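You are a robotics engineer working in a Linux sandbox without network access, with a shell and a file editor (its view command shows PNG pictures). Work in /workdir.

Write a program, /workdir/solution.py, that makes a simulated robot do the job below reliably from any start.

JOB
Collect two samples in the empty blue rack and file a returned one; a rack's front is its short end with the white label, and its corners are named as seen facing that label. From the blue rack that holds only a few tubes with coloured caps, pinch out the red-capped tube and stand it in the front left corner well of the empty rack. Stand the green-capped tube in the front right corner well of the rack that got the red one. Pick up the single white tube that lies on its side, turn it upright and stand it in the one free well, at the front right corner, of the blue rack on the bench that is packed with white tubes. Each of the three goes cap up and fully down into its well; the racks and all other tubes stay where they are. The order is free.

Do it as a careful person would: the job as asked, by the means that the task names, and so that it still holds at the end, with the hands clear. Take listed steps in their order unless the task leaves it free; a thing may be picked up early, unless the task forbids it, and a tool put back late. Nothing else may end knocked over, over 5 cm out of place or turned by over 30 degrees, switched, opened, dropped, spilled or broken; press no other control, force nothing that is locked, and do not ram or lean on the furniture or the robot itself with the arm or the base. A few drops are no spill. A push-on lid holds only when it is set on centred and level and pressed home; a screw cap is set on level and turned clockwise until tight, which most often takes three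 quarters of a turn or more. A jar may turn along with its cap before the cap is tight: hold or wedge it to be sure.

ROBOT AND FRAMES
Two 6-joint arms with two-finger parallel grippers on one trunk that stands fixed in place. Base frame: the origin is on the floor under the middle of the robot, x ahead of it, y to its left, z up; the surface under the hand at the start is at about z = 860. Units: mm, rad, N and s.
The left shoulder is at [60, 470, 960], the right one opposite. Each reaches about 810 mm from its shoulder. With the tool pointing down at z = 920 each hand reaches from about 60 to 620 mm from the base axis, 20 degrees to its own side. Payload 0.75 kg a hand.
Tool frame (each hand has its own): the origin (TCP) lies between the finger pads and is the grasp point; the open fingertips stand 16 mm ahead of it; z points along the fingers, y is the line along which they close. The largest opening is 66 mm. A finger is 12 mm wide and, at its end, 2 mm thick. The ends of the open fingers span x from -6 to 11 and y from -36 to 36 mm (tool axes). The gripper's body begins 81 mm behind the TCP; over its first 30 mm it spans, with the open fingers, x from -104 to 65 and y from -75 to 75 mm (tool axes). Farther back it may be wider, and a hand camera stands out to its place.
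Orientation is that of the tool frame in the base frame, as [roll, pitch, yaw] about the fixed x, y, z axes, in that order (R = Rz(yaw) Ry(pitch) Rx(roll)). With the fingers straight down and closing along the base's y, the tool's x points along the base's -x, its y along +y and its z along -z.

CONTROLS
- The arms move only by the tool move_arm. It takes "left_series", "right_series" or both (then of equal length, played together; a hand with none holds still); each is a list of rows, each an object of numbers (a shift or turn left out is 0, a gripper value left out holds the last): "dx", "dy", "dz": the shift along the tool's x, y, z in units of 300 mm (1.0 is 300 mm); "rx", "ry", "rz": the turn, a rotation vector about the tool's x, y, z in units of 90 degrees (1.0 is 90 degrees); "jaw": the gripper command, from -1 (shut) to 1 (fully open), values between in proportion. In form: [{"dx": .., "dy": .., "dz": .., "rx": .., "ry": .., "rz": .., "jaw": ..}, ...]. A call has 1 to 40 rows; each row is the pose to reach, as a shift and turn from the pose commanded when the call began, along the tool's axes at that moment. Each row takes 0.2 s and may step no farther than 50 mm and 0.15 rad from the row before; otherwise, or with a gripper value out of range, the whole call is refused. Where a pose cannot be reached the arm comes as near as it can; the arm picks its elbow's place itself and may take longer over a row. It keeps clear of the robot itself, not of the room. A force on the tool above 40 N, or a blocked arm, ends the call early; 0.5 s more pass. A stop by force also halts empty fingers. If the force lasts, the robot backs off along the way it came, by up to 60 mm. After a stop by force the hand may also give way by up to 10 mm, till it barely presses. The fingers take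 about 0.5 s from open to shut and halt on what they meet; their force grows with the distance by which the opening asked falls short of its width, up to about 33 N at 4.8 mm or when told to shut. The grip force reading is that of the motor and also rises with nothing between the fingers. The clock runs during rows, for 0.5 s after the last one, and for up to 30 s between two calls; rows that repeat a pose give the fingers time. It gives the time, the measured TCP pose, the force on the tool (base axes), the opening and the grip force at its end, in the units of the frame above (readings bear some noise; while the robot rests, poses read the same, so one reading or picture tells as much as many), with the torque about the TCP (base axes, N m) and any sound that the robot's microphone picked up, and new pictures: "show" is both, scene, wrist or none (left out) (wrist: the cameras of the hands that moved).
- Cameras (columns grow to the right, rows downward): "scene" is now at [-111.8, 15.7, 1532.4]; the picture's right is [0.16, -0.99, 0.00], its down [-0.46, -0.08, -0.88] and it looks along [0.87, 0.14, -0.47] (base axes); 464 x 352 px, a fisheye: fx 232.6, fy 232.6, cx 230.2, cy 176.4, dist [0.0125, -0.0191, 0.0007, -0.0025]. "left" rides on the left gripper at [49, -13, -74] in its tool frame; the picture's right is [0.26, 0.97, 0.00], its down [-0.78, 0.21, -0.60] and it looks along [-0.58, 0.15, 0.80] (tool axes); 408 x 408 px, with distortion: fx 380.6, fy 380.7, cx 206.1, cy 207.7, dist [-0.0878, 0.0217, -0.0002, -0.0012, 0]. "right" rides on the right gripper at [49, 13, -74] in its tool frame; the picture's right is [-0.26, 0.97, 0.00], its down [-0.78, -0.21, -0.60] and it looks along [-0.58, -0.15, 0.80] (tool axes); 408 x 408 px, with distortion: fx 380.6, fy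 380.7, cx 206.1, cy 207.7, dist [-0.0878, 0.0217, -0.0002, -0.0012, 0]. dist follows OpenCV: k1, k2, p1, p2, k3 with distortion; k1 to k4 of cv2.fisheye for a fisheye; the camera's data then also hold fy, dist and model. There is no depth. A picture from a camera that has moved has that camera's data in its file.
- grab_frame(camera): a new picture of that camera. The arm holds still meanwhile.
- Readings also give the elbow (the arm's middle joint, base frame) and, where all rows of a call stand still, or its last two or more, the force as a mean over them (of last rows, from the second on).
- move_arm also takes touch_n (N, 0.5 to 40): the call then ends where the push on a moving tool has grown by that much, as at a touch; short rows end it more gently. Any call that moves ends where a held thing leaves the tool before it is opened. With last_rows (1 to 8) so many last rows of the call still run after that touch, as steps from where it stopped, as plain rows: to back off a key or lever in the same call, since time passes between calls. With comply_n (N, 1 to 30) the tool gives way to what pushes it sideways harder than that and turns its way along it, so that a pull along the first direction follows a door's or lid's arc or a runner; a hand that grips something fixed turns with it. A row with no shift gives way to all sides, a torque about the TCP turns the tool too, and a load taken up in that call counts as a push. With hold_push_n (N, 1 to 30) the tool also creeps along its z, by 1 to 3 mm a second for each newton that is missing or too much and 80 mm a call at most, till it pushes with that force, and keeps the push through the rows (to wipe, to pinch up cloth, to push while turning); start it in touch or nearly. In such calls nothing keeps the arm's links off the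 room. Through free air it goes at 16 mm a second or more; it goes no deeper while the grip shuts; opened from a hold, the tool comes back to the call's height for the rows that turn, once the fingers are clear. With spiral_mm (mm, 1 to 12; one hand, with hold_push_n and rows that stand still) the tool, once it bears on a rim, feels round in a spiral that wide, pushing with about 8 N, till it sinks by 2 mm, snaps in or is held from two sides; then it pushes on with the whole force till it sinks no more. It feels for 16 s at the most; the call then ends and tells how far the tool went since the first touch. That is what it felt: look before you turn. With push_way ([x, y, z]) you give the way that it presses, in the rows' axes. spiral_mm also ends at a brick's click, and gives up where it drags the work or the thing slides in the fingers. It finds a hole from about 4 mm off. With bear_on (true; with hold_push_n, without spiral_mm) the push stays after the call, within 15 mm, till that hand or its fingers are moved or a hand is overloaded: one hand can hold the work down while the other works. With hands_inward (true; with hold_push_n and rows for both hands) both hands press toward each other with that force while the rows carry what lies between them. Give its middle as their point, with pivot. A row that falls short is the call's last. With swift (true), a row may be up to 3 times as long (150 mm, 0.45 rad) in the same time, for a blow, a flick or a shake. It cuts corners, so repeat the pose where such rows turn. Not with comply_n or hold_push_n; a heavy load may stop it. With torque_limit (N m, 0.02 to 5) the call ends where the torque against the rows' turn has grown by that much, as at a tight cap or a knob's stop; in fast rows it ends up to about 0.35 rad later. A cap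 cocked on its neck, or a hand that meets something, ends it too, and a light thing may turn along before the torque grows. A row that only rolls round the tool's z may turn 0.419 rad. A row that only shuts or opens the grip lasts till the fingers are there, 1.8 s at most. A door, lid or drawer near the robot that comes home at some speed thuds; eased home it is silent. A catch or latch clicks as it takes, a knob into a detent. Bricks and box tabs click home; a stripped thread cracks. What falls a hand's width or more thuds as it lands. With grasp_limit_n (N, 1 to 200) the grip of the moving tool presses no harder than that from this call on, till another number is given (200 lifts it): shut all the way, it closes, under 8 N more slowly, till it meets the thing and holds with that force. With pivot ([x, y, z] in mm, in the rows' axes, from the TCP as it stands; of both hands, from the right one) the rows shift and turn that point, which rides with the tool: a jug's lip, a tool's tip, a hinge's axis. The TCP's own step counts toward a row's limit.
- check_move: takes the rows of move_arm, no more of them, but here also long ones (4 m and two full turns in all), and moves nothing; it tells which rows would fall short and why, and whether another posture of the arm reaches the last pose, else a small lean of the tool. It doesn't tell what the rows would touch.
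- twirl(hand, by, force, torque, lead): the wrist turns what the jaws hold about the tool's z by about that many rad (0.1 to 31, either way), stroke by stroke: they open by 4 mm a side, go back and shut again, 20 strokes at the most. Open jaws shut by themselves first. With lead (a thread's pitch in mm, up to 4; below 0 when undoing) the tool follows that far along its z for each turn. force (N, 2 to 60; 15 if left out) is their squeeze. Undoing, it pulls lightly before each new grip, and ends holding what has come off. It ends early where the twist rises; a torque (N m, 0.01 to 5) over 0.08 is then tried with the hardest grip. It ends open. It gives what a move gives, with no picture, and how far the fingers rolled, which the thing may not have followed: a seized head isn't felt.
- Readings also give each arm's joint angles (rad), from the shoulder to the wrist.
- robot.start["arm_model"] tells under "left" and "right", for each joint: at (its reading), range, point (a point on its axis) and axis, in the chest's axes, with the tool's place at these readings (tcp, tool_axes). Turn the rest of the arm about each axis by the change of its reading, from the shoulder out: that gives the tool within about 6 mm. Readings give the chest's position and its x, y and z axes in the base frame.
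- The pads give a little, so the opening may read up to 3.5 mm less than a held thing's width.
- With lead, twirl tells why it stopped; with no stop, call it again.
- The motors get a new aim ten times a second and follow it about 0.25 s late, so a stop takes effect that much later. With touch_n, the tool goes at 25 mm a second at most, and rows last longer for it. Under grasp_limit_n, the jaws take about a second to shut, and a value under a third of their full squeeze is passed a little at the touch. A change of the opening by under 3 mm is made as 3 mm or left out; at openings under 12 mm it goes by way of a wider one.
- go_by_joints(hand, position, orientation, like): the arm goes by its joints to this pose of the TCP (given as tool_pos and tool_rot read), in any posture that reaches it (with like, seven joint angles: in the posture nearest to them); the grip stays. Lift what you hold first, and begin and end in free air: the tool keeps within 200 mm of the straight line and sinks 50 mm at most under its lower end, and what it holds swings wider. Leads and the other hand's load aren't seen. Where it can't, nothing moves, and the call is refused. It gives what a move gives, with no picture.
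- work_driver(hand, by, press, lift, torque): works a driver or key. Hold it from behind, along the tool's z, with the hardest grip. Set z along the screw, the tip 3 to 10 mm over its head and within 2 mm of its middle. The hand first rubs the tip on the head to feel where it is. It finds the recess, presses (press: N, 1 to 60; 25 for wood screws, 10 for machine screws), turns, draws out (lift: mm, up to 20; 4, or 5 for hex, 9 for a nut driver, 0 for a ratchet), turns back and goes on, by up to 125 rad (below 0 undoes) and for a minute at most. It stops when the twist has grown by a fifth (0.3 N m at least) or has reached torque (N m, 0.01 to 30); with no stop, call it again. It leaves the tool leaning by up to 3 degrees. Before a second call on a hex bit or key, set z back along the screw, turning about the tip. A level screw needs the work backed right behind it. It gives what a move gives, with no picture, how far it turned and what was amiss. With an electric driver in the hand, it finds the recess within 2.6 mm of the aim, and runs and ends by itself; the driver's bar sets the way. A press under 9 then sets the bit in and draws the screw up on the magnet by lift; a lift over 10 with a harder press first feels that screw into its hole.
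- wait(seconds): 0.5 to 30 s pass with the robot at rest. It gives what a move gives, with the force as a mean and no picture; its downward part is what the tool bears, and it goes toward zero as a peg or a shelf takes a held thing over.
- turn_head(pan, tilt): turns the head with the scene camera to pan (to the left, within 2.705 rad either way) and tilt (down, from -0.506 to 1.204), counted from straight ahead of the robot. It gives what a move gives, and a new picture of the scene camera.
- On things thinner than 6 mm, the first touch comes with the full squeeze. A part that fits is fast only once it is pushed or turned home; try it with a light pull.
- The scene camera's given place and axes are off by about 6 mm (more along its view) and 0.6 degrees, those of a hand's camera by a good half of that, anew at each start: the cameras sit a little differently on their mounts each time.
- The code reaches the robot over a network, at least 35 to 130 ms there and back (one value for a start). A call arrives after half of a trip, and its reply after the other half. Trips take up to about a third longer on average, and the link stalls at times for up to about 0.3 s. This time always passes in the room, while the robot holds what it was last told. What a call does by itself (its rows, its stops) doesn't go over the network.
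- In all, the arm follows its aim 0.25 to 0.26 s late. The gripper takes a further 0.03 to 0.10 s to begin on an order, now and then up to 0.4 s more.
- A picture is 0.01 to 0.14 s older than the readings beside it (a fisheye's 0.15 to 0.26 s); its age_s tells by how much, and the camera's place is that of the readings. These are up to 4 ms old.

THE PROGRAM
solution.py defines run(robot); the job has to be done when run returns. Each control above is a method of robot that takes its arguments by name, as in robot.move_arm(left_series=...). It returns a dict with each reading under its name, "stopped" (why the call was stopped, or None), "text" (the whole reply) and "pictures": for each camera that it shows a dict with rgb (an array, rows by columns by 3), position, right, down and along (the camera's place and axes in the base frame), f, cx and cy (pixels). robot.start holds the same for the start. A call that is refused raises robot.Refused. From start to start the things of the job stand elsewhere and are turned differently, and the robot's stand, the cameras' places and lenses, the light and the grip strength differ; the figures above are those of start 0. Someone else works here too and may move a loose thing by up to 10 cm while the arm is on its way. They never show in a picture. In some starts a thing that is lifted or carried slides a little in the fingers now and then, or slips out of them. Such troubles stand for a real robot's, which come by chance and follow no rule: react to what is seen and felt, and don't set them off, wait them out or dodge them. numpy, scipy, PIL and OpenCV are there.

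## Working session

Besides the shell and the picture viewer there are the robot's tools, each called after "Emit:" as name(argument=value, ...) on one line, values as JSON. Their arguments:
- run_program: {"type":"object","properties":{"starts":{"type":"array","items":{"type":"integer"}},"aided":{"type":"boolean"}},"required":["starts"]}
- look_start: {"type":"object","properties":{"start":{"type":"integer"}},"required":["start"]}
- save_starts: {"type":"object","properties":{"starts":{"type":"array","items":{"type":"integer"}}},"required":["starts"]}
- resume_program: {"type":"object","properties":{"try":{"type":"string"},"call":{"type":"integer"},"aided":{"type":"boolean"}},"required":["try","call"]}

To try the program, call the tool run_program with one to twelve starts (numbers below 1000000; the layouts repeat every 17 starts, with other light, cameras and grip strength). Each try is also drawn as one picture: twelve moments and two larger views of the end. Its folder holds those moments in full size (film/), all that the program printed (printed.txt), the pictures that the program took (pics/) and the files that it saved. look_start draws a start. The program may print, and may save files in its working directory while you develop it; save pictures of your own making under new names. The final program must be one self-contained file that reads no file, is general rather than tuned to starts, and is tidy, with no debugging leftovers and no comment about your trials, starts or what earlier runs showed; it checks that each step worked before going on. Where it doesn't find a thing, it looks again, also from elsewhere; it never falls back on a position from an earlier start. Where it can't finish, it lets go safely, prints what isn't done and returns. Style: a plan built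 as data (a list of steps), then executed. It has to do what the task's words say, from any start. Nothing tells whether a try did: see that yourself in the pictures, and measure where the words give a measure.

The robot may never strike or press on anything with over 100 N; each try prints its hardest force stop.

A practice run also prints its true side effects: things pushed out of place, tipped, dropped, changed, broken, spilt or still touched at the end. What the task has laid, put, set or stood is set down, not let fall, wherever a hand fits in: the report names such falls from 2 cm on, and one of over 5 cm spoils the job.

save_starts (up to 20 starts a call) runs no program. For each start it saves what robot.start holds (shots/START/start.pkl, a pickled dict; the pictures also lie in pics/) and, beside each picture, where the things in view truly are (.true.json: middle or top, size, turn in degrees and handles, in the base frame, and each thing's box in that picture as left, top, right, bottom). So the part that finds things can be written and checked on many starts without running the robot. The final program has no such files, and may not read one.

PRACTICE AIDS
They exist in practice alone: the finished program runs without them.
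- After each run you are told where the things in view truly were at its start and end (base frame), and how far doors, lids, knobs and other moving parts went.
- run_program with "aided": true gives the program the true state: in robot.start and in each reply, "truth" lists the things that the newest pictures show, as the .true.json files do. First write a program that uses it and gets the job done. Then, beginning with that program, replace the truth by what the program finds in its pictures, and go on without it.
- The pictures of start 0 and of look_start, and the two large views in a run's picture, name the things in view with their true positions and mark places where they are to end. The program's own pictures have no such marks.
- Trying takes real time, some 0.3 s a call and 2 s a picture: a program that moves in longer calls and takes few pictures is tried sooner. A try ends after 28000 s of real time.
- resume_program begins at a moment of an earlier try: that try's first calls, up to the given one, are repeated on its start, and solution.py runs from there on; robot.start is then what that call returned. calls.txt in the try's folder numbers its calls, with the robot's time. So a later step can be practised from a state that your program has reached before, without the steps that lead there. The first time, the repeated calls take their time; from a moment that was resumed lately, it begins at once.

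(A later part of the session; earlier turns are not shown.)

```bash
cd /workdir && ls src dev && wc -l src/* && cat src/a_geom.py
```

```text
dev:
base.py
dbg.py
e1.py
e10.py
e11.py
e12.py
e2.py
e3.py
e4.py
e5.py
e6.py
e7.py
e8.py
e9.py
ed.py
fing.pkl
fing.py
fing2.pkl
fing2.py
kin0.py
lat0.py
lg.sh
m.png
m0.png
m0_0.png
m0_1.png
m1.png
m1_0.png
m1_1.png
m2.png
m2_0.png
m2_1.png
m3.png
m5.png
mk.sh
mont.py
pk.py
post.pkl
sights.pkl
src_022
survey.py
sweep.pkl
t1.py
t10.py
t11.py
t12.py
t13.py
t14.py
t15.py
t16.py
t17.py
t18.py
t19.py
t2.py
t20.py
t21.py
t22.py
t23.py
t24.py
t25.py
t26.py
t27.py
t28.py
t29.py
t3.py
t30.py
t4.py
t5.py
t6.py
t7.py
t8.py
t9.py
util.py
v.py
vis0.py
x.py

src:
a_geom.py
b_vision.py
c_arm.py
d_world.py
e_look.py
f_hands.py
g_job.py
  135 src/a_geom.py
  596 src/b_vision.py
  231 src/c_arm.py
  100 src/d_world.py
  247 src/e_look.py
  254 src/f_hands.py
  138 src/g_job.py
 1701 total
"""Moves the red and the green sample tube into the empty rack and files the lying white tube in the packed rack.

The racks' regular wells tell each hand camera exactly where it is. A tube in the fingers is measured by both
hand cameras together and is then lowered in short, corrected steps. Lengths are in mm, angles in rad.
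"""
from contextlib import suppress
from dataclasses import dataclass, field, replace
from itertools import islice, product

import cv2
import numpy as np
from scipy.ndimage import map_coordinates
from scipy.optimize import least_squares, minimize
from scipy.spatial import cKDTree
from scipy.spatial.transform import Rotation

BENCH_Z = 860.0
RACK_HEIGHT = 25.0
RACK_Z = BENCH_Z + RACK_HEIGHT
PITCH = 9.0
COLUMNS, ROWS = 8, 12
RACK_HALF = np.array([43.0, 64.0])
LABEL = np.array([0.0, 63.0, -16.0])
WELL_DEPTH = 23.0
TUBE_LENGTH = 42.0
TUBE_RADIUS = 3.8
TUBE_PROFILE = np.array([(0, 2.8), (3.5, 3.55), (21.5, 3.55), (24, 4.05), (41, 4.15), (42, 3.6)])
LOWER_PART, UPPER_PART, WHOLE = (0, 28), (22, TUBE_LENGTH), (0, TUBE_LENGTH)
LIQUID = np.linspace(4, 14, 5)
CAP_Z = TUBE_LENGTH - WELL_DEPTH
FRONT_LEFT, FRONT_RIGHT = (0, 0), (COLUMNS - 1, 0)

FULL_OPENING = 66.0
PINCH_OPENING = 20.0
GRIP_WIDTHS = (3.0, 10.5)
FINGERTIP = np.array([4.0, 0.0, 16.0])
FINGER_OUTLINE = np.array([[-12.97, 3.25, -17.0], [-1.06, -0.13, 15.45], [8.98, 0.17, 16.74], [15.01, 16.86, -17.0]])
UP = np.array([0.0, 0.0, 1.0])
TRAVEL_Z = RACK_Z + CAP_Z + 20


class Trouble(Exception):
    """A step did not work out. A rack that is named with it needs a new look."""

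    def __init__(self, message, rack=None):
        super().__init__(message)
        self.rack = rack


class Lost(Trouble):
    """A search of the whole bench has not found a thing."""


# ---------------------------------------------------------------- geometry

def turn(vector):
    return Rotation.from_rotvec(vector).as_matrix()


def turn_vector(matrix):
    return Rotation.from_matrix(matrix).as_rotvec()


def pose(rotation=None, position=(0, 0, 0)):
    result = np.eye(4)
    if rotation is not None:
        result[:3, :3] = rotation
    result[:3, 3] = position
    return result


def inverse(frame):
    return pose(frame[:3, :3].T, -frame[:3, :3].T @ frame[:3, 3])


def carry(frame, points):
    return np.asarray(points, float) @ frame[:3, :3].T + frame[:3, 3]


def shifted(frame, shift):
    return pose(frame[:3, :3], frame[:3, 3] + shift)


def nudged(frame, step, about):
    """The frame after a shift (step[:3]) and a turn (step[3:]) about a point."""
    rotation = turn(step[3:])
    return pose(rotation, about - rotation @ about + step[:3]) @ frame


def difference(frame, other, about):
    """The step that nudges other into frame."""
    change = frame @ inverse(other)
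    return np.r_[carry(change, about) - about, turn_vector(change[:3, :3])]


def level(x, y, z, yaw):
    return pose(turn(UP * yaw), (x, y, z))


def heading(vector):
    return float(np.arctan2(vector[1], vector[0]))


def wrapped(angle):
    return (angle + np.pi) % (2 * np.pi) - np.pi


def unit(vector):
    return vector / np.linalg.norm(vector, axis=-1, keepdims=True)


def toward(azimuth):
    return np.array([np.cos(azimuth), np.sin(azimuth), 0.0])


def apart(point, other):
    """The level distance between two points."""
    return float(np.hypot(*(point[:2] - other[:2])))


def leaning(azimuth, lean):
    """Tool axes with the fingers down, leaning toward the azimuth, which is also where the camera looks."""
    return turn(UP * azimuth) @ turn([0, -lean, 0]) @ np.diag([-1.0, 1.0, -1.0])


def placed(rotation, tool_point, position):
    """The tool pose that puts a point of the tool at a position."""
    return pose(rotation, position - rotation @ tool_point)


def well_centre(well, height=0.0):
    """In a rack's frame: x to the right, y from front to back, z up from the middle of its top."""
    return np.array([(well[0] - (COLUMNS - 1) / 2) * PITCH, (well[1] - (ROWS - 1) / 2) * PITCH, height])
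```

```bash
cd /workdir && cat src/b_vision.py
```

```text
# ---------------------------------------------------------------- pictures

def camera_pose(data):
    axes = np.array([data["right"], data["down"], data["along"]], float).T
    return pose(Rotation.from_matrix(axes).as_matrix(), data["position"])


class Picture:
    """A hand camera's picture, with the arm's readings at that moment."""

    def __init__(self, data, joints, opening):
        self.rgb = np.asarray(data["rgb"], np.float32)
        self.grey = cv2.cvtColor(self.rgb, cv2.COLOR_RGB2GRAY)
        self.matrix = np.array([[data["f"], 0, data["cx"]], [0, data.get("fy", data["f"]), data["cy"]], [0, 0, 1]])
        self.dist = np.array(data.get("dist", np.zeros(5)), float)
        self.joints, self.opening = joints, opening

    def project(self, camera, points):
        local = carry(inverse(camera), points)
        depth = np.maximum(local[..., 2], 1e-3)
        x, y = np.clip(local[..., 0] / depth, -2, 2), np.clip(local[..., 1] / depth, -2, 2)
        k1, k2, p1, p2, k3 = self.dist
        r2 = np.minimum(x * x + y * y, 1.5)
        gain = 1 + r2 * (k1 + r2 * (k2 + r2 * k3))
        bent = np.stack([x * gain + 2 * p1 * x * y + p2 * (r2 + 2 * x * x),
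                         y * gain + p1 * (r2 + 2 * y * y) + 2 * p2 * x * y], -1)
        return bent * np.diag(self.matrix)[:2] + self.matrix[:2, 2]

    def inside(self, pixels, margin=1):
        return ((pixels > margin) & (pixels < np.array(self.grey.shape[::-1]) - 1 - margin)).all(-1)

    def rays(self, camera, pixels):
        flat = cv2.undistortPoints(np.asarray(pixels, float).reshape(-1, 1, 2), self.matrix, self.dist)[:, 0]
        return unit(np.c_[flat, np.ones(len(flat))] @ camera[:3, :3].T)

    def on_plane(self, camera, pixels, height):
        rays = self.rays(camera, pixels)
        return camera[:3, 3] + rays * ((height - camera[2, 3]) / np.minimum(rays[:, 2:], -0.05))

    def plan(self, camera, box, grain, height, image=None):
        """The picture as seen from straight above on a level plane, and where that is inside the picture."""
        x, y = np.meshgrid(np.arange(box[0], box[1] + 1e-6, grain), np.arange(box[2], box[3] + 1e-6, grain))
        pixels = self.project(camera, np.stack([x, y, np.full_like(x, height)], -1)).astype(np.float32)
        image = self.grey if image is None else image
        return cv2.remap(image, pixels[..., 0], pixels[..., 1], cv2.INTER_LINEAR), self.inside(pixels)


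def sample(image, pixels):
    """Grey or colour values at the pixels; NaN outside the picture."""
    if image.ndim == 3:
        return np.stack([sample(image[..., k], pixels) for k in range(image.shape[2])], -1)
    return map_coordinates(image, [pixels[..., 1], pixels[..., 0]], order=1, cval=np.nan)


def blurred(image, sigma):
    return cv2.GaussianBlur(image, (0, 0), sigma)


def softened(residuals, scale):
    """Residuals whose squares grow only slowly beyond the scale, so that outliers count little."""
    return np.sign(residuals) * scale * np.sqrt(np.log1p((residuals / scale) ** 2))


# ---------------------------------------------------------------- the camera's seat on the gripper

def finger_edges(picture, mount):
    """Pixels along the outlines of both fingertips, with the outward normals there."""
    points, ways, sides = [], [], []
    for side in (-1, 1):
        corners = (FINGER_OUTLINE + [0, picture.opening / 2, 0]) * [1, side, 1]
        for start, end, count in zip(corners, corners[1:], (14, 7, 14)):
            points.append(start + np.linspace(0.1, 0.9, count)[:, None] * (end - start))
            ways.append(np.tile(end - start, (count, 1)))
            sides += [side] * count
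    points, ways = np.vstack(points), np.vstack(ways)
    pixels = picture.project(mount, points)
    along = unit(picture.project(mount, points + 0.01 * ways) - pixels)
    return pixels, np.array(sides)[:, None] * np.c_[along[:, 1], -along[:, 0]]


def fit_mount(pictures, given):
    """The camera's true pose in the tool frame, from the dark fingers' outlines at several openings."""
    greys = [blurred(picture.rgb.mean(2), 0.8) for picture in pictures]
    logs = [np.log(blurred(grey, 1.2) + 8) for grey in greys]

    def mount(step):
        return nudged(given, step, given[:3, 3])

    def contrast(shift):
        total = 0.0
        for picture, image in zip(pictures, logs):
            pixels, normals = finger_edges(picture, shifted(given, given[:3, :3] @ shift))
            step = sample(image, pixels + 3 * normals) - sample(image, pixels - 3 * normals)
            total += np.nansum(np.clip(step, -0.3, 0.3))
        return total

    span = np.arange(-9, 9.1, 1.5)
    shift = np.array(max(product(span, span, (-7, -3.5, 0, 3.5, 7)), key=contrast))
    shift = minimize(lambda s: -contrast(s), shift, method="Nelder-Mead",
                     options=dict(xatol=0.1, fatol=0.1, initial_simplex=shift + np.vstack([np.zeros(3), np.eye(3)]))).x
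    step = np.r_[given[:3, :3] @ shift, 0, 0, 0]
    for reach in (4.0, 2.5, 2.0):
        offsets = np.arange(-reach, reach + 0.01, 0.2)
        found = []
        for picture, grey in zip(pictures, greys):
            pixels, normals = finger_edges(picture, mount(step))
            across = pixels[:, None] + offsets[:, None] * normals[:, None]
            slope = np.nan_to_num(sample(grey, across + normals[:, None]) - sample(grey, across - normals[:, None]))
            best = slope.argmax(1)
            found.append((pixels + offsets[best, None] * normals,
                          (slope.max(1) > 3) & (best > 0) & (best < len(offsets) - 1)))

        def residuals(step):
            errors = []
            for picture, (edge, seen) in zip(pictures, found):
                pixels, normals = finger_edges(picture, mount(step))
                errors.append(((pixels - edge) * normals).sum(1) * seen / 0.6)
            return np.r_[softened(np.concatenate(errors), 1.0), step[:3] / 3, step[3:] / 0.004]

        step = least_squares(residuals, step, x_scale=[1] * 3 + [0.01] * 3, method="lm").x
    return mount(step), float(np.mean([seen.mean() for _, seen in found]))


# ---------------------------------------------------------------- racks in pictures

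@dataclass
class Sighting:
    """A rack in a picture: the camera's pose in the rack's frame."""
    picture: Picture
    camera: np.ndarray
    marks: int
    margin: float = 0.0


ANYWHERE = np.array([30, 30, 30, 0.05, 0.05, 0.2])


def correlate(image, template):
    border = len(template) // 2
    padded = cv2.copyMakeBorder(image, border, border, border, border, cv2.BORDER_REPLICATE)
    return cv2.matchTemplate(padded, template.astype(np.float32), cv2.TM_CCOEFF_NORMED)


def mark_scores(picture, camera, box, grain, packed):
    """How much each point of a plan view looks like a cap's socket (packed rack) or a crossing of well walls."""
    plan, valid = picture.plan(camera, box, grain, CAP_Z if packed else 0.0)
    plan = blurred(plan, 0.3 / grain)
    half = int(round(3.6 / grain))
    x, y = np.meshgrid(*[np.arange(-half, half + 1) * grain] * 2)
    if packed:
        radius = np.hypot(x, y)
        scores = correlate(plan, np.clip((radius - 1.3) / 0.9, 0, 1) * np.clip((5 - radius) / 2, 0.3, 1))
    else:
        wall, kernel = np.exp(-x * x / 0.7), np.ones((1, int(2.8 / grain) | 1), np.uint8)
        along = correlate(cv2.morphologyEx(plan, cv2.MORPH_TOPHAT, kernel), wall)
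        across = correlate(cv2.morphologyEx(plan, cv2.MORPH_TOPHAT, kernel.T), wall.T)
        scores = np.sqrt(np.maximum(along, 0) * np.maximum(across, 0))
    whole = cv2.erode(valid.astype(np.uint8), np.ones((2 * half - 1,) * 2, np.uint8), borderValue=0) > 0
    return scores * whole


def find_marks(picture, camera, box, grain, packed):
    scores = mark_scores(picture, camera, box, grain, packed)
    peaks = cv2.dilate(scores, np.ones((int(5 / grain) | 1,) * 2, np.uint8))
    r, c = np.nonzero((scores > (0.5 if packed else 0.42)) & (scores >= peaks))
    top = scores[r, c]

    def vertex(before, after):
        return 0.5 * (after - before) / (2 * top - before - after + 1e-9)

    x = box[0] + (c + vertex(scores[r, c - 1], scores[r, c + 1])) * grain
    y = box[2] + (r + vertex(scores[r - 1, c], scores[r + 1, c])) * grain
    return np.c_[x, y], top


def grow_lattices(points, scores, least, seeds=25):
    """Groups of points that lie on a nearly square lattice of the wells' pitch, as (points, lattice indices)."""
    if len(points) < least:
        return []
    tree, used, lattices = cKDTree(points), np.zeros(len(points), bool), []
    sites = np.array(list(product(range(-12, 13), repeat=2)), float)
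    for seed in np.argsort(-scores):
        arms = points - points[seed]
        lengths = np.linalg.norm(arms, axis=1)
        near = np.nonzero(np.abs(lengths / PITCH - 1.02) < 0.22)[0]
        pairs = [(scores[a] + scores[b], a, b) for a in near for b in near
                 if arms[a, 0] * arms[b, 1] - arms[a, 1] * arms[b, 0] > 0.97 * lengths[a] * lengths[b]]
        if used[seed] or not pairs:
            continue
        members, indices = np.array([seed, *max(pairs)[1:]]), np.array([[0, 0], [1, 0], [0, 1.0]])
        for reach in (1.6, 2.3, 3.2, 4.5, 6.5, 9, 14):
            trial = sites[np.linalg.norm(sites, axis=1) <= reach]
            wide = len(members) >= 14 and np.ptp(indices, axis=0).min() >= 3
            warp = cv2.findHomography(indices, points[members])[0] if wide else None
            if warp is None:
                affine = np.linalg.lstsq(np.c_[indices, np.ones(len(indices))], points[members], rcond=None)[0]
                expected = np.c_[trial, np.ones(len(trial))] @ affine
            else:
                expected = cv2.perspectiveTransform(trial[None], warp)[0]
            gaps, nearest = tree.query(expected)
            if (gaps < 1.2).sum() < 3:
                break
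            members, indices = nearest[gaps < 1.2], trial[gaps < 1.2]
        linked = (np.abs(indices[:, None] - indices).max(-1) == 1).sum(1) >= 2
        used[members] = True
        if linked.sum() >= least and np.ptp(indices[linked], axis=0).min() >= 1:
            lattices.append((points[members[linked]], indices[linked]))
        seeds -= 1
        if not seeds:
            break
    return sorted(lattices, key=lambda lattice: -len(lattice[0]))


def lattice_yaw(points, indices):
    affine = np.linalg.lstsq(np.c_[indices, np.ones(len(indices))], points, rcond=None)[0]
    return heading(affine[0] + [affine[1, 1], -affine[1, 0]])


def resect(picture, camera, seen, true, height, spread):
    """The camera pose at which the marks seen at these plan positions come to lie at their true ones."""
    pixels = picture.project(camera, np.c_[seen, np.full(len(seen), height)])
    points = np.c_[true, np.full(len(true), height)]
    middle = points.mean(0)

    def residuals(step):
        errors = (picture.project(nudged(camera, step, middle), points) - pixels).ravel() / 0.3
        return np.r_[softened(errors, 1.5), step / spread]

    start = np.r_[(true - seen).mean(0), 0, 0, 0, 0]
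    return nudged(camera, least_squares(residuals, start, x_scale=[1] * 3 + [0.01] * 3, method="lm").x, middle)


def extent_scores(picture, camera, packed, reach):
    """How well the rack's extent fits the picture if it is moved by whole wells, up to reach each way."""
    grain, per_cell = 0.5, 18
    columns, rows = COLUMNS + 2 * reach, ROWS + 2 * reach
    box = (-columns * PITCH / 2, columns * PITCH / 2 - grain, -rows * PITCH / 2, rows * PITCH / 2 - grain)
    height = CAP_Z if packed else 0.0
    light, valid = picture.plan(camera, box, grain, height, picture.rgb.max(2))
    light = light * valid

    def evidence(strength, brightness):
        typical = max(np.median(np.sort(strength.ravel())[-12:]), 0.05)
        lit = brightness > 0.4 * np.median(brightness[strength > 0.6 * typical].tolist() or [255])
        return (np.clip(strength / (0.6 * typical), 0, 1) - 0.55) * lit

    def window_sums(values, shape):
        return cv2.matchTemplate(values.astype(np.float32), np.ones(shape, np.float32), cv2.TM_CCORR)

    if packed:
        scores = cv2.dilate(mark_scores(picture, camera, box, grain, True), np.ones((3, 3), np.uint8))
        centres = np.s_[per_cell // 2::per_cell, per_cell // 2::per_cell]
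        return 2 * window_sums(evidence(scores[centres] - 0.3, cv2.blur(light, (13, 13))[centres]), (ROWS, COLUMNS))
    plan = picture.plan(camera, box, grain, height)[0]
    total = 0
    for flip, shape in ((False, (ROWS, COLUMNS - 1)), (True, (COLUMNS, ROWS - 1))):
        grey, bright, whole = (cv2.blur(image.T.copy() if flip else image, (1, 11))[per_cell // 2::per_cell]
                               for image in (plan, light, valid.astype(np.float32)))
        lines = np.arange(per_cell, grey.shape[1], per_cell)
        crest = np.maximum.reduce([grey[:, lines + k] for k in (-1, 0, 1)])
        ridge = (crest - np.maximum(grey[:, lines - 4], grey[:, lines + 4])) / (crest + 20)
        seen = np.minimum(whole[:, lines - 4], whole[:, lines + 4]) > 0.99
        sums = window_sums(evidence(ridge * seen, bright[:, lines] * seen), shape)
        total = total + (sums.T if flip else sums)
    return total


def track_rack(picture, camera, packed, spread=(3, 3, 0.6, 0.004, 0.004, 0.008)):
    """Finds a rack within a few millimetres of its place; camera is the expected pose in the rack's frame."""
    height, phase = (CAP_Z, PITCH / 2) if packed else (0.0, 0.0)
    half = np.array([COLUMNS, ROWS]) * PITCH / 2
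    for tolerance in (1.2, 0.7):
        seen, _ = find_marks(picture, camera, (-half[0] - 2, half[0] + 2, -half[1] - 2, half[1] + 2), 0.3, packed)
        true = np.round((seen - phase) / PITCH) * PITCH + phase
        within = (np.abs(true) < half - 1).all(1)
        seen, true = seen[within], true[within]
        agree = np.linalg.norm((seen - true)[:, None] - (seen - true), axis=2) < tolerance
        good = agree[agree.sum(1).argmax()] if len(seen) else agree.any(0)
        if good.sum() < max(3, 0.4 * len(seen)):
            return None
        camera = resect(picture, camera, seen[good], true[good], height, np.array(spread))
    return Sighting(picture, camera, int(good.sum()))


def whole_wells_off(sighting, packed):
    """Whether the rack's extent fits clearly better somewhere else on its lattice."""
    scores = extent_scores(sighting.picture, sighting.camera, packed, 3)
    return scores.max() > scores[3, 3] + 2.5


def settle_rack(picture, camera, lattice, packed):
    """Refines a lattice into a Sighting of the whole rack. The camera's pose is in a frame along the lattice."""
    points, indices = lattice
    height, phase = (CAP_Z, PITCH / 2) if packed else (0.0, 0.0)
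    quarter = np.round(lattice_yaw(points, indices) / (np.pi / 2)) * np.pi / 2
    true = np.round(indices @ turn(UP * quarter)[:2, :2].T) * PITCH + phase
    true += PITCH * np.round((points - true).mean(0) / PITCH)
    camera = resect(picture, camera, points, true, height, ANYWHERE)
    reach, options = 7, []
< truncated lines 300-312 >
...a, points, height):
    """Red over blue around these plan positions: high on white tubes, low on a blue rack."""
    around = np.concatenate([points + offset for offset in ((2.6, 0), (-2.6, 0), (0, 2.6), (0, -2.6))])
    colour = np.nanmean(sample(picture.rgb, picture.project(camera, np.c_[around, np.full(len(around), height)])), 0)
    return colour[0] / (colour[2] + 1)


def lattices_of_kind(picture, camera, box, grain, packed, least):
    lattices = grow_lattices(*find_marks(picture, camera, box, grain, packed), least)
    return [lattice for lattice in lattices
            if (whiteness(picture, camera, lattice[0], CAP_Z if packed else 0.0) > 0.52) == packed]


def search_racks(picture, camera):
    """All racks that a picture shows, as (packed, Sighting), not yet told front from back."""
    size = np.array(picture.grey.shape[::-1]) - 1.0
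    middle = picture.on_plane(camera, [size / 2], RACK_Z)[0]
    reach = float(np.clip(0.8 * np.linalg.norm(middle - camera[:3, 3]), 100, 270))
    candidates = []
    for packed, yaw in [(True, 0.0)] + [(False, k * np.pi / 12) for k in range(6)]:
        frame = level(*middle, yaw)
        for points, indices in lattices_of_kind(picture, inverse(frame) @ camera, (-reach, reach) * 2, 0.6, packed, 14):
            own = level(*points.mean(0), 0, lattice_yaw(points, indices))
            local = carry(inverse(own), np.c_[points, np.zeros(len(points))])[:, :2]
            candidates.append((packed, frame @ own, (local, indices)))
    found, taken = [], []
    for packed, frame, lattice in sorted(candidates, key=lambda candidate: -len(candidate[2][0])):
        if all(np.linalg.norm(frame[:2, 3] - other) > 60 for other in taken):
            taken.append(frame[:2, 3])
            sighting = settle_rack(picture, inverse(frame) @ camera, lattice, packed)
            if sighting and sighting.marks >= 14:
                found.append((packed, sighting))
    return found


def colour_name(rgb):
    red, green, blue = rgb
    if 1.5 * green - 0.5 * blue < 0.48 * red and red > max(blue, 20):
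        return "red"
    if red < 0.6 * green and green > max(blue, 25):
        return "green"
    if red > max(1.2 * min(green, blue), 50):
        return "other"
    return "white" if red > max(0.7 * blue, 130) else None


def cap_colour(sighting, well):
    angles = np.arange(12) * np.pi / 6
    ring = well_centre(well, CAP_Z) + 2.9 * np.c_[np.cos(angles), np.sin(angles), 0 * angles]
    return colour_name(np.median(sample(sighting.picture.rgb, sighting.picture.project(sighting.camera, ring)), 0))


def read_caps(sightings):
    """The cap colour of each filled well. A coloured cap must show in half of the views, a white one in all."""
    caps = {}
    for well in product(range(COLUMNS), range(ROWS)):
        names = [cap_colour(sighting, well) for sighting in sightings]
        for name in ("white", "other", "green", "red"):
            if names.count(name) >= len(names) / (1 if name == "white" else 2):
                caps[well] = name
    return caps


def cap_excess(sighting, well):
    """How much too high the cap stands if the tube in this well has one; None if no cap is seen there."""
    centre = well_centre(well, CAP_Z)
    marks, _ = find_marks(sighting.picture, sighting.camera, np.repeat(centre[:2], 2) + [-12, 12, -12, 12], 0.3, True)
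    ray = centre - sighting.camera[:3, 3]
    away = unit(ray[:2])
    along, across = ((marks - centre[:2]) @ np.array([away, [away[1], -away[0]]]).T).T
    along = along[(np.abs(across) < 1.8) & (along > -1.8) & (along < 4.5)]
    return float(along.min() * -ray[2] / np.hypot(*ray[:2])) if len(along) else None


def label_vote(sighting):
    """Positive if the picture shows the label at the front or a bare back end, negative if it is the other way round."""
    end = np.sign(sighting.camera[1, 3])
    if unit(sighting.camera[:3, 3] - LABEL * [1, end, 1])[1] * end < 0.25:
        return 0.0
    label = LABEL * [1, end, 1] + np.outer(np.linspace(-28, 28, 29), [1, 0, 0])
    strip, wall = sample(sighting.picture.rgb, sighting.picture.project(sighting.camera, [label, label + [0, -2 * end, 12]]))
    if not (np.minimum(strip[:, 2], wall[:, 2]) > 30).mean() > 0.8:
        return 0.0
    paler = np.nanmedian(strip[:, 0] / (strip[:, 2] + 5)) - np.nanmedian(wall[:, 0] / (wall[:, 2] + 5))
    return float(-end * np.clip((paler - 0.16) / 0.12, -1, 1))


def free_well_vote(sighting):
    """Like label_vote, going by the packed rack's free well at its front right corner."""
    front, back = (cap_excess(sighting, well) is None for well in (FRONT_RIGHT, (0, ROWS - 1)))
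    return 0.5 * (front - back)


# ---------------------------------------------------------------- tubes in pictures

@dataclass
class View:
    """A picture of a tube: the heights between which it shows, and how far off the camera's place may be (mm)."""
    picture: Picture
    camera: np.ndarray
    span: tuple
    slack: float = 0.3

    def project(self, points):
        return self.picture.project(self.camera, points)

    def scale(self, point):
        """Pixels to the millimetre."""
        return self.picture.matrix[0, 0] / carry(inverse(self.camera), point)[2]

    def ends(self, tube):
        """The pixels of the two ends of the part that shows, first the one that is a true end of the tube."""
        return self.project(on_axis(tube, np.array(self.span[::-1] if self.span[0] else self.span, float)))


def on_axis(tube, heights):
    return carry(tube, np.multiply.outer(heights, UP))


def on_skin(tube, camera, heights):
    """Points on the side of the tube that faces the camera."""
    eye = carry(inverse(tube), camera[:3, 3])
    return carry(tube, np.multiply.outer(heights, UP) + 3.4 * unit(eye * [1, 1, 0]))


def tube_outline(view, tube):
    """The outline of a tube in pieces of five pixels, and the outward normals there."""
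    eye, (low, high) = carry(inverse(tube), view.camera[:3, 3]), view.span

    def surface(heights, angles):
        radii = np.interp(heights, *TUBE_PROFILE.T)
        return view.project(carry(tube, np.c_[radii * np.cos(angles), radii * np.sin(angles), heights]))

    foot, cap = view.project(on_axis(tube, np.array(view.span)))
    up = unit(cap - foot)
    right = np.array([up[1], -up[0]])
    heights = np.linspace(low + 3, high - 2, 5 * int((high - low) / 9))
    flank = np.arccos(min(1, TUBE_RADIUS / np.hypot(*eye[:2])))
    pixels = [surface(heights, heading(eye) + side * flank) for side in (-1, 1)]
    normals = [np.tile(right * np.sign((side - foot).mean(0) @ right), (len(side), 1)) for side in pixels]
    if low == 0:
        pixels.append(surface(np.zeros(5), heading(eye) + np.linspace(-0.8, 0.8, 5)))
        across = unit(np.gradient(pixels[-1], axis=0)) @ [[0, -1], [1, 0]]
        normals.append(-across * np.sign(across[2] @ up))
    if high == TUBE_LENGTH:
        fan = np.linspace(-1.1, 1.1, 10) if low else np.linspace(-0.8, 0.8, 5)
        rim = surface(np.repeat(TUBE_PROFILE[-2:, 0], 48), np.tile(np.arange(48) * np.pi / 24, 2))
        normals.append(np.outer(np.cos(fan), up) + np.outer(np.sin(fan), right))
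        pixels.append(rim[(normals[-1] @ rim.T).argmax(1)])
    return np.vstack(pixels).reshape(-1, 5, 2), np.vstack(normals).reshape(-1, 5, 2)


def tones(picture, sigma):
    """Brightness, warmth (red against blue) and tint (red or green against blue), all on a log scale."""
    red, green, blue = np.moveaxis(np.log(blurred(picture.rgb, sigma) + 15), -1, 0)
    return np.dstack([0.45 * (red + green) + 0.1 * blue, red - blue, np.maximum(red, green) - blue])


def tube_scores(view, image, tube, shifts):
    """How well a tube stands out in a picture's tones after each of these shifts along its own axes."""
    middle = on_axis(tube, np.mean(view.span))
    offsets = view.project(middle + shifts @ tube[:3, :3].T) - view.project(middle)

    def probe(points):
        maps = (points.reshape(-1, 2) + offsets[:, None]).astype(np.float32)
        seen = cv2.remap(image, maps, None, cv2.INTER_LINEAR, borderMode=cv2.BORDER_REPLICATE)
        return seen.reshape(len(shifts), *points.shape[:-1], 3)

    pixels, normals = tube_outline(view, tube)
    seen = probe(pixels[..., None, :] + normals[..., None, :] * view.scale(middle) * np.array([[-2.3], [-0.9], [0.9], [2.3]]))
    brighter, _, tinted = np.moveaxis((seen[..., :2, :] - seen[..., 2:, :]).mean((2, 3)), -1, 0)
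    scores = np.log1p(np.maximum(np.maximum(brighter, -0.6 * brighter) + 1.5 * tinted, 0) / 0.15).mean(1)
    if view.span[0] == 0:
        scores += 2.5 * probe(view.project(on_skin(tube, view.camera, LIQUID)))[..., 1].min(1)
    return scores


def seek_tube(views, guess, pivot, spread):
    """The pose near the guess at which the tube stands out best in all views."""
    grids = [stride * np.arange(-int(2.2 * each / stride), int(2.2 * each / stride) + 1)
             for each, stride in zip(spread, (0.8, 0.8, 1.0, 0.06, 0.06, 1.0))]
    shifts, options = np.array(list(product(*grids[:3]))), []
    images = [tones(view.picture, max(0.6, 0.35 * view.scale(on_axis(guess, pivot)))) for view in views]
    for swing in product(*grids[3:]):
        tube = guess @ nudged(np.eye(4), np.r_[0, 0, 0, swing], UP * pivot)
        scores = sum(tube_scores(view, image, tube, shifts) for view, image in zip(views, images))
        scores -= 0.04 * (((shifts / spread[:3]) ** 2).sum(1) + ((swing / spread[3:]) ** 2).sum())
        options.append((scores.max(), tube @ pose(None, shifts[scores.argmax()])))
    return max(options, key=lambda option: option[0])[1]


def trace_tube(view, tube):
    """Fits a tube's outline, whose width may give a little, to the nearest edges in a picture.
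    Gives the share of it that fits and the pixels of its ends."""
    pixels, normals = (each.reshape(-1, 2) for each in tube_outline(view, tube))
    middle, scale = pixels.mean(0), view.scale(on_axis(tube, np.mean(view.span)))
    image, step = np.log(blurred(view.picture.rgb, 0.6) + 40), np.zeros(4)

    def moved(points, step):
        return (points - middle) @ turn(UP * step[2])[:2, :2] + middle + scale * step[:2]

    def errors(step):
        return ((edges - moved(pixels, step)) * ways).sum(1) - step[3]

    def residuals(step):
        return np.r_[softened(errors(step) * found / 0.4, 1.2), step / [1.5, 1.5, 0.03, 0.5]]

    for window in (max(2.0, 1.3 * scale), max(2.0, 1.0 * scale), max(1.5, 0.5 * scale)):
        offsets = np.linspace(-window, window, 25)
        ways = moved(pixels + normals, step) - moved(pixels, step)
        across = (moved(pixels, step) + step[3] * ways)[:, None] + offsets[:, None] * ways[:, None]
        change = sample(image, across + 0.7 * ways[:, None]) - sample(image, across - 0.7 * ways[:, None])
        slope = np.nan_to_num(np.linalg.norm(change, axis=2))
        best = (slope * np.exp(-0.3 * (offsets / window) ** 2)).argmax(1)
        found = (slope.max(1) > 0.05) & (best > 0) & (best < len(offsets) - 1)
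        edges = across[np.arange(len(best)), best]
        step = least_squares(residuals, step, x_scale=[1, 1, 0.05, 1], method="lm").x
    return float(np.mean(found & (np.abs(errors(step)) < max(0.7, 0.25 * scale)))), moved(view.ends(tube), step)


def measure_tube(views, guess, pivot, spread):
    """The pose of a tube that is within a spread of the guess: shifts along its own axes, and turns about them at the
    height of the pivot. Also gives for each view the share of the outline that fits, 0 where the view disagrees."""
    spread = np.array(spread, float)
    start = seek_tube(views, guess, pivot, spread)
    traces = [trace_tube(view, start) for view in views]

    def posed(step):
        return guess @ nudged(np.eye(4), step, UP * pivot)

    def misfits(step):
        tube, errors = posed(step), []
        for view, (quality, ends) in zip(views, traces):
            along = unit(ends[1] - ends[0])
            (across, lengthwise), (far, _) = (view.ends(tube) - ends) @ [[along[1], along[0]], [-along[0], along[1]]]
            error = np.array([across, lengthwise, far - across]) / view.scale(on_axis(tube, np.mean(view.span)))
            errors.append(error / [view.slack, view.slack + 0.4, 0.5] * (quality > 0.5))
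        return np.array(errors)

    step = least_squares(lambda step: np.r_[softened(misfits(step).ravel(), 2.0), step / spread],
                         difference(inverse(guess) @ start, np.eye(4), UP * pivot), x_scale=spread, method="lm").x
    return posed(step), np.array([quality for quality, _ in traces]) * (np.abs(misfits(step)).max(1) < 4)


def lying_frame(middle, direction):
    """A level tube with its cap toward this direction."""
    return level(*middle, direction) @ pose(turn([0, np.pi / 2, 0]), (-TUBE_LENGTH / 2, 0, 0))


def search_bars(picture, camera, height):
    """Pale bars of a tube's size on a level plane, as tube poses, the clearest first."""
    middle = picture.on_plane(camera, [np.array(picture.grey.shape[::-1]) / 2], height)[0]
    reach = int(np.clip(0.7 * np.linalg.norm(middle - camera[:3, 3]), 80, 230))
    image, bars = tones(picture, 0.8) @ np.float32([1, 0.8, 0]), []
    for direction in np.arange(18) * np.pi / 18:
        frame = level(*middle, direction)
        plan, valid = picture.plan(inverse(frame) @ camera, (-reach, reach) * 2, 1.0, 0.0, image)
        thirds, tips = cv2.blur(plan, (11, 3)), cv2.blur(plan, (3, 5))
        ridge = thirds - np.maximum(np.roll(thirds, 8, 0), np.roll(thirds, -8, 0))
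        ends = cv2.blur(plan, (35, 3)) - np.maximum(np.roll(tips, 27, 1), np.roll(tips, -27, 1))
        parts = np.array([np.roll(ridge, 13, 1), ridge, np.roll(ridge, -13, 1), ends])
        scores = (0.7 * parts.min(0) + 0.3 * parts.mean(0)) * cv2.erode(valid.astype(np.uint8), np.ones((17, 55)), borderValue=0)
        for row, column in np.argwhere((scores > 0.25) & (scores >= cv2.dilate(scores, np.ones((21, 21))))):
            bars.append((scores[row, column], carry(frame, [column - reach, row - reach, 0]), direction))
    bars.sort(key=lambda bar: -bar[0])
    return [lying_frame(place, direction) for k, (_, place, direction) in enumerate(bars)
            if all(np.linalg.norm(place - other) > 20 for _, other, _ in bars[:k])]


def flipped(tube):
    return tube @ pose(turn([np.pi, 0, 0]), UP * TUBE_LENGTH)


def bar_merits(view, bar):
    """How much a bar looks like a tube with liquid at its foot, taken as it is and the other way round."""
    image, merits = tones(view.picture, 0.6), []
    for guess in (bar, flipped(bar)):
        tube, (quality,) = measure_tube([view], guess, 21, (0.1, 1.8, 1.8, 0.06, 0.01, 0.01))
        lower, upper = (sample(image, view.project(on_skin(tube, view.camera, np.linspace(low, low + 11, 12))))
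                        for low in (4, 22))
        liquid = -0.12 < lower[:, 1].mean() < 0.6 and lower[:, 0].std() < 0.08 and quality > 0.6
        merits.append(liquid * (1 + quality + np.nan_to_num(np.clip(2 * (lower - upper)[:, 1].mean(), -0.5, 0.5))))
    return np.array(merits)
```

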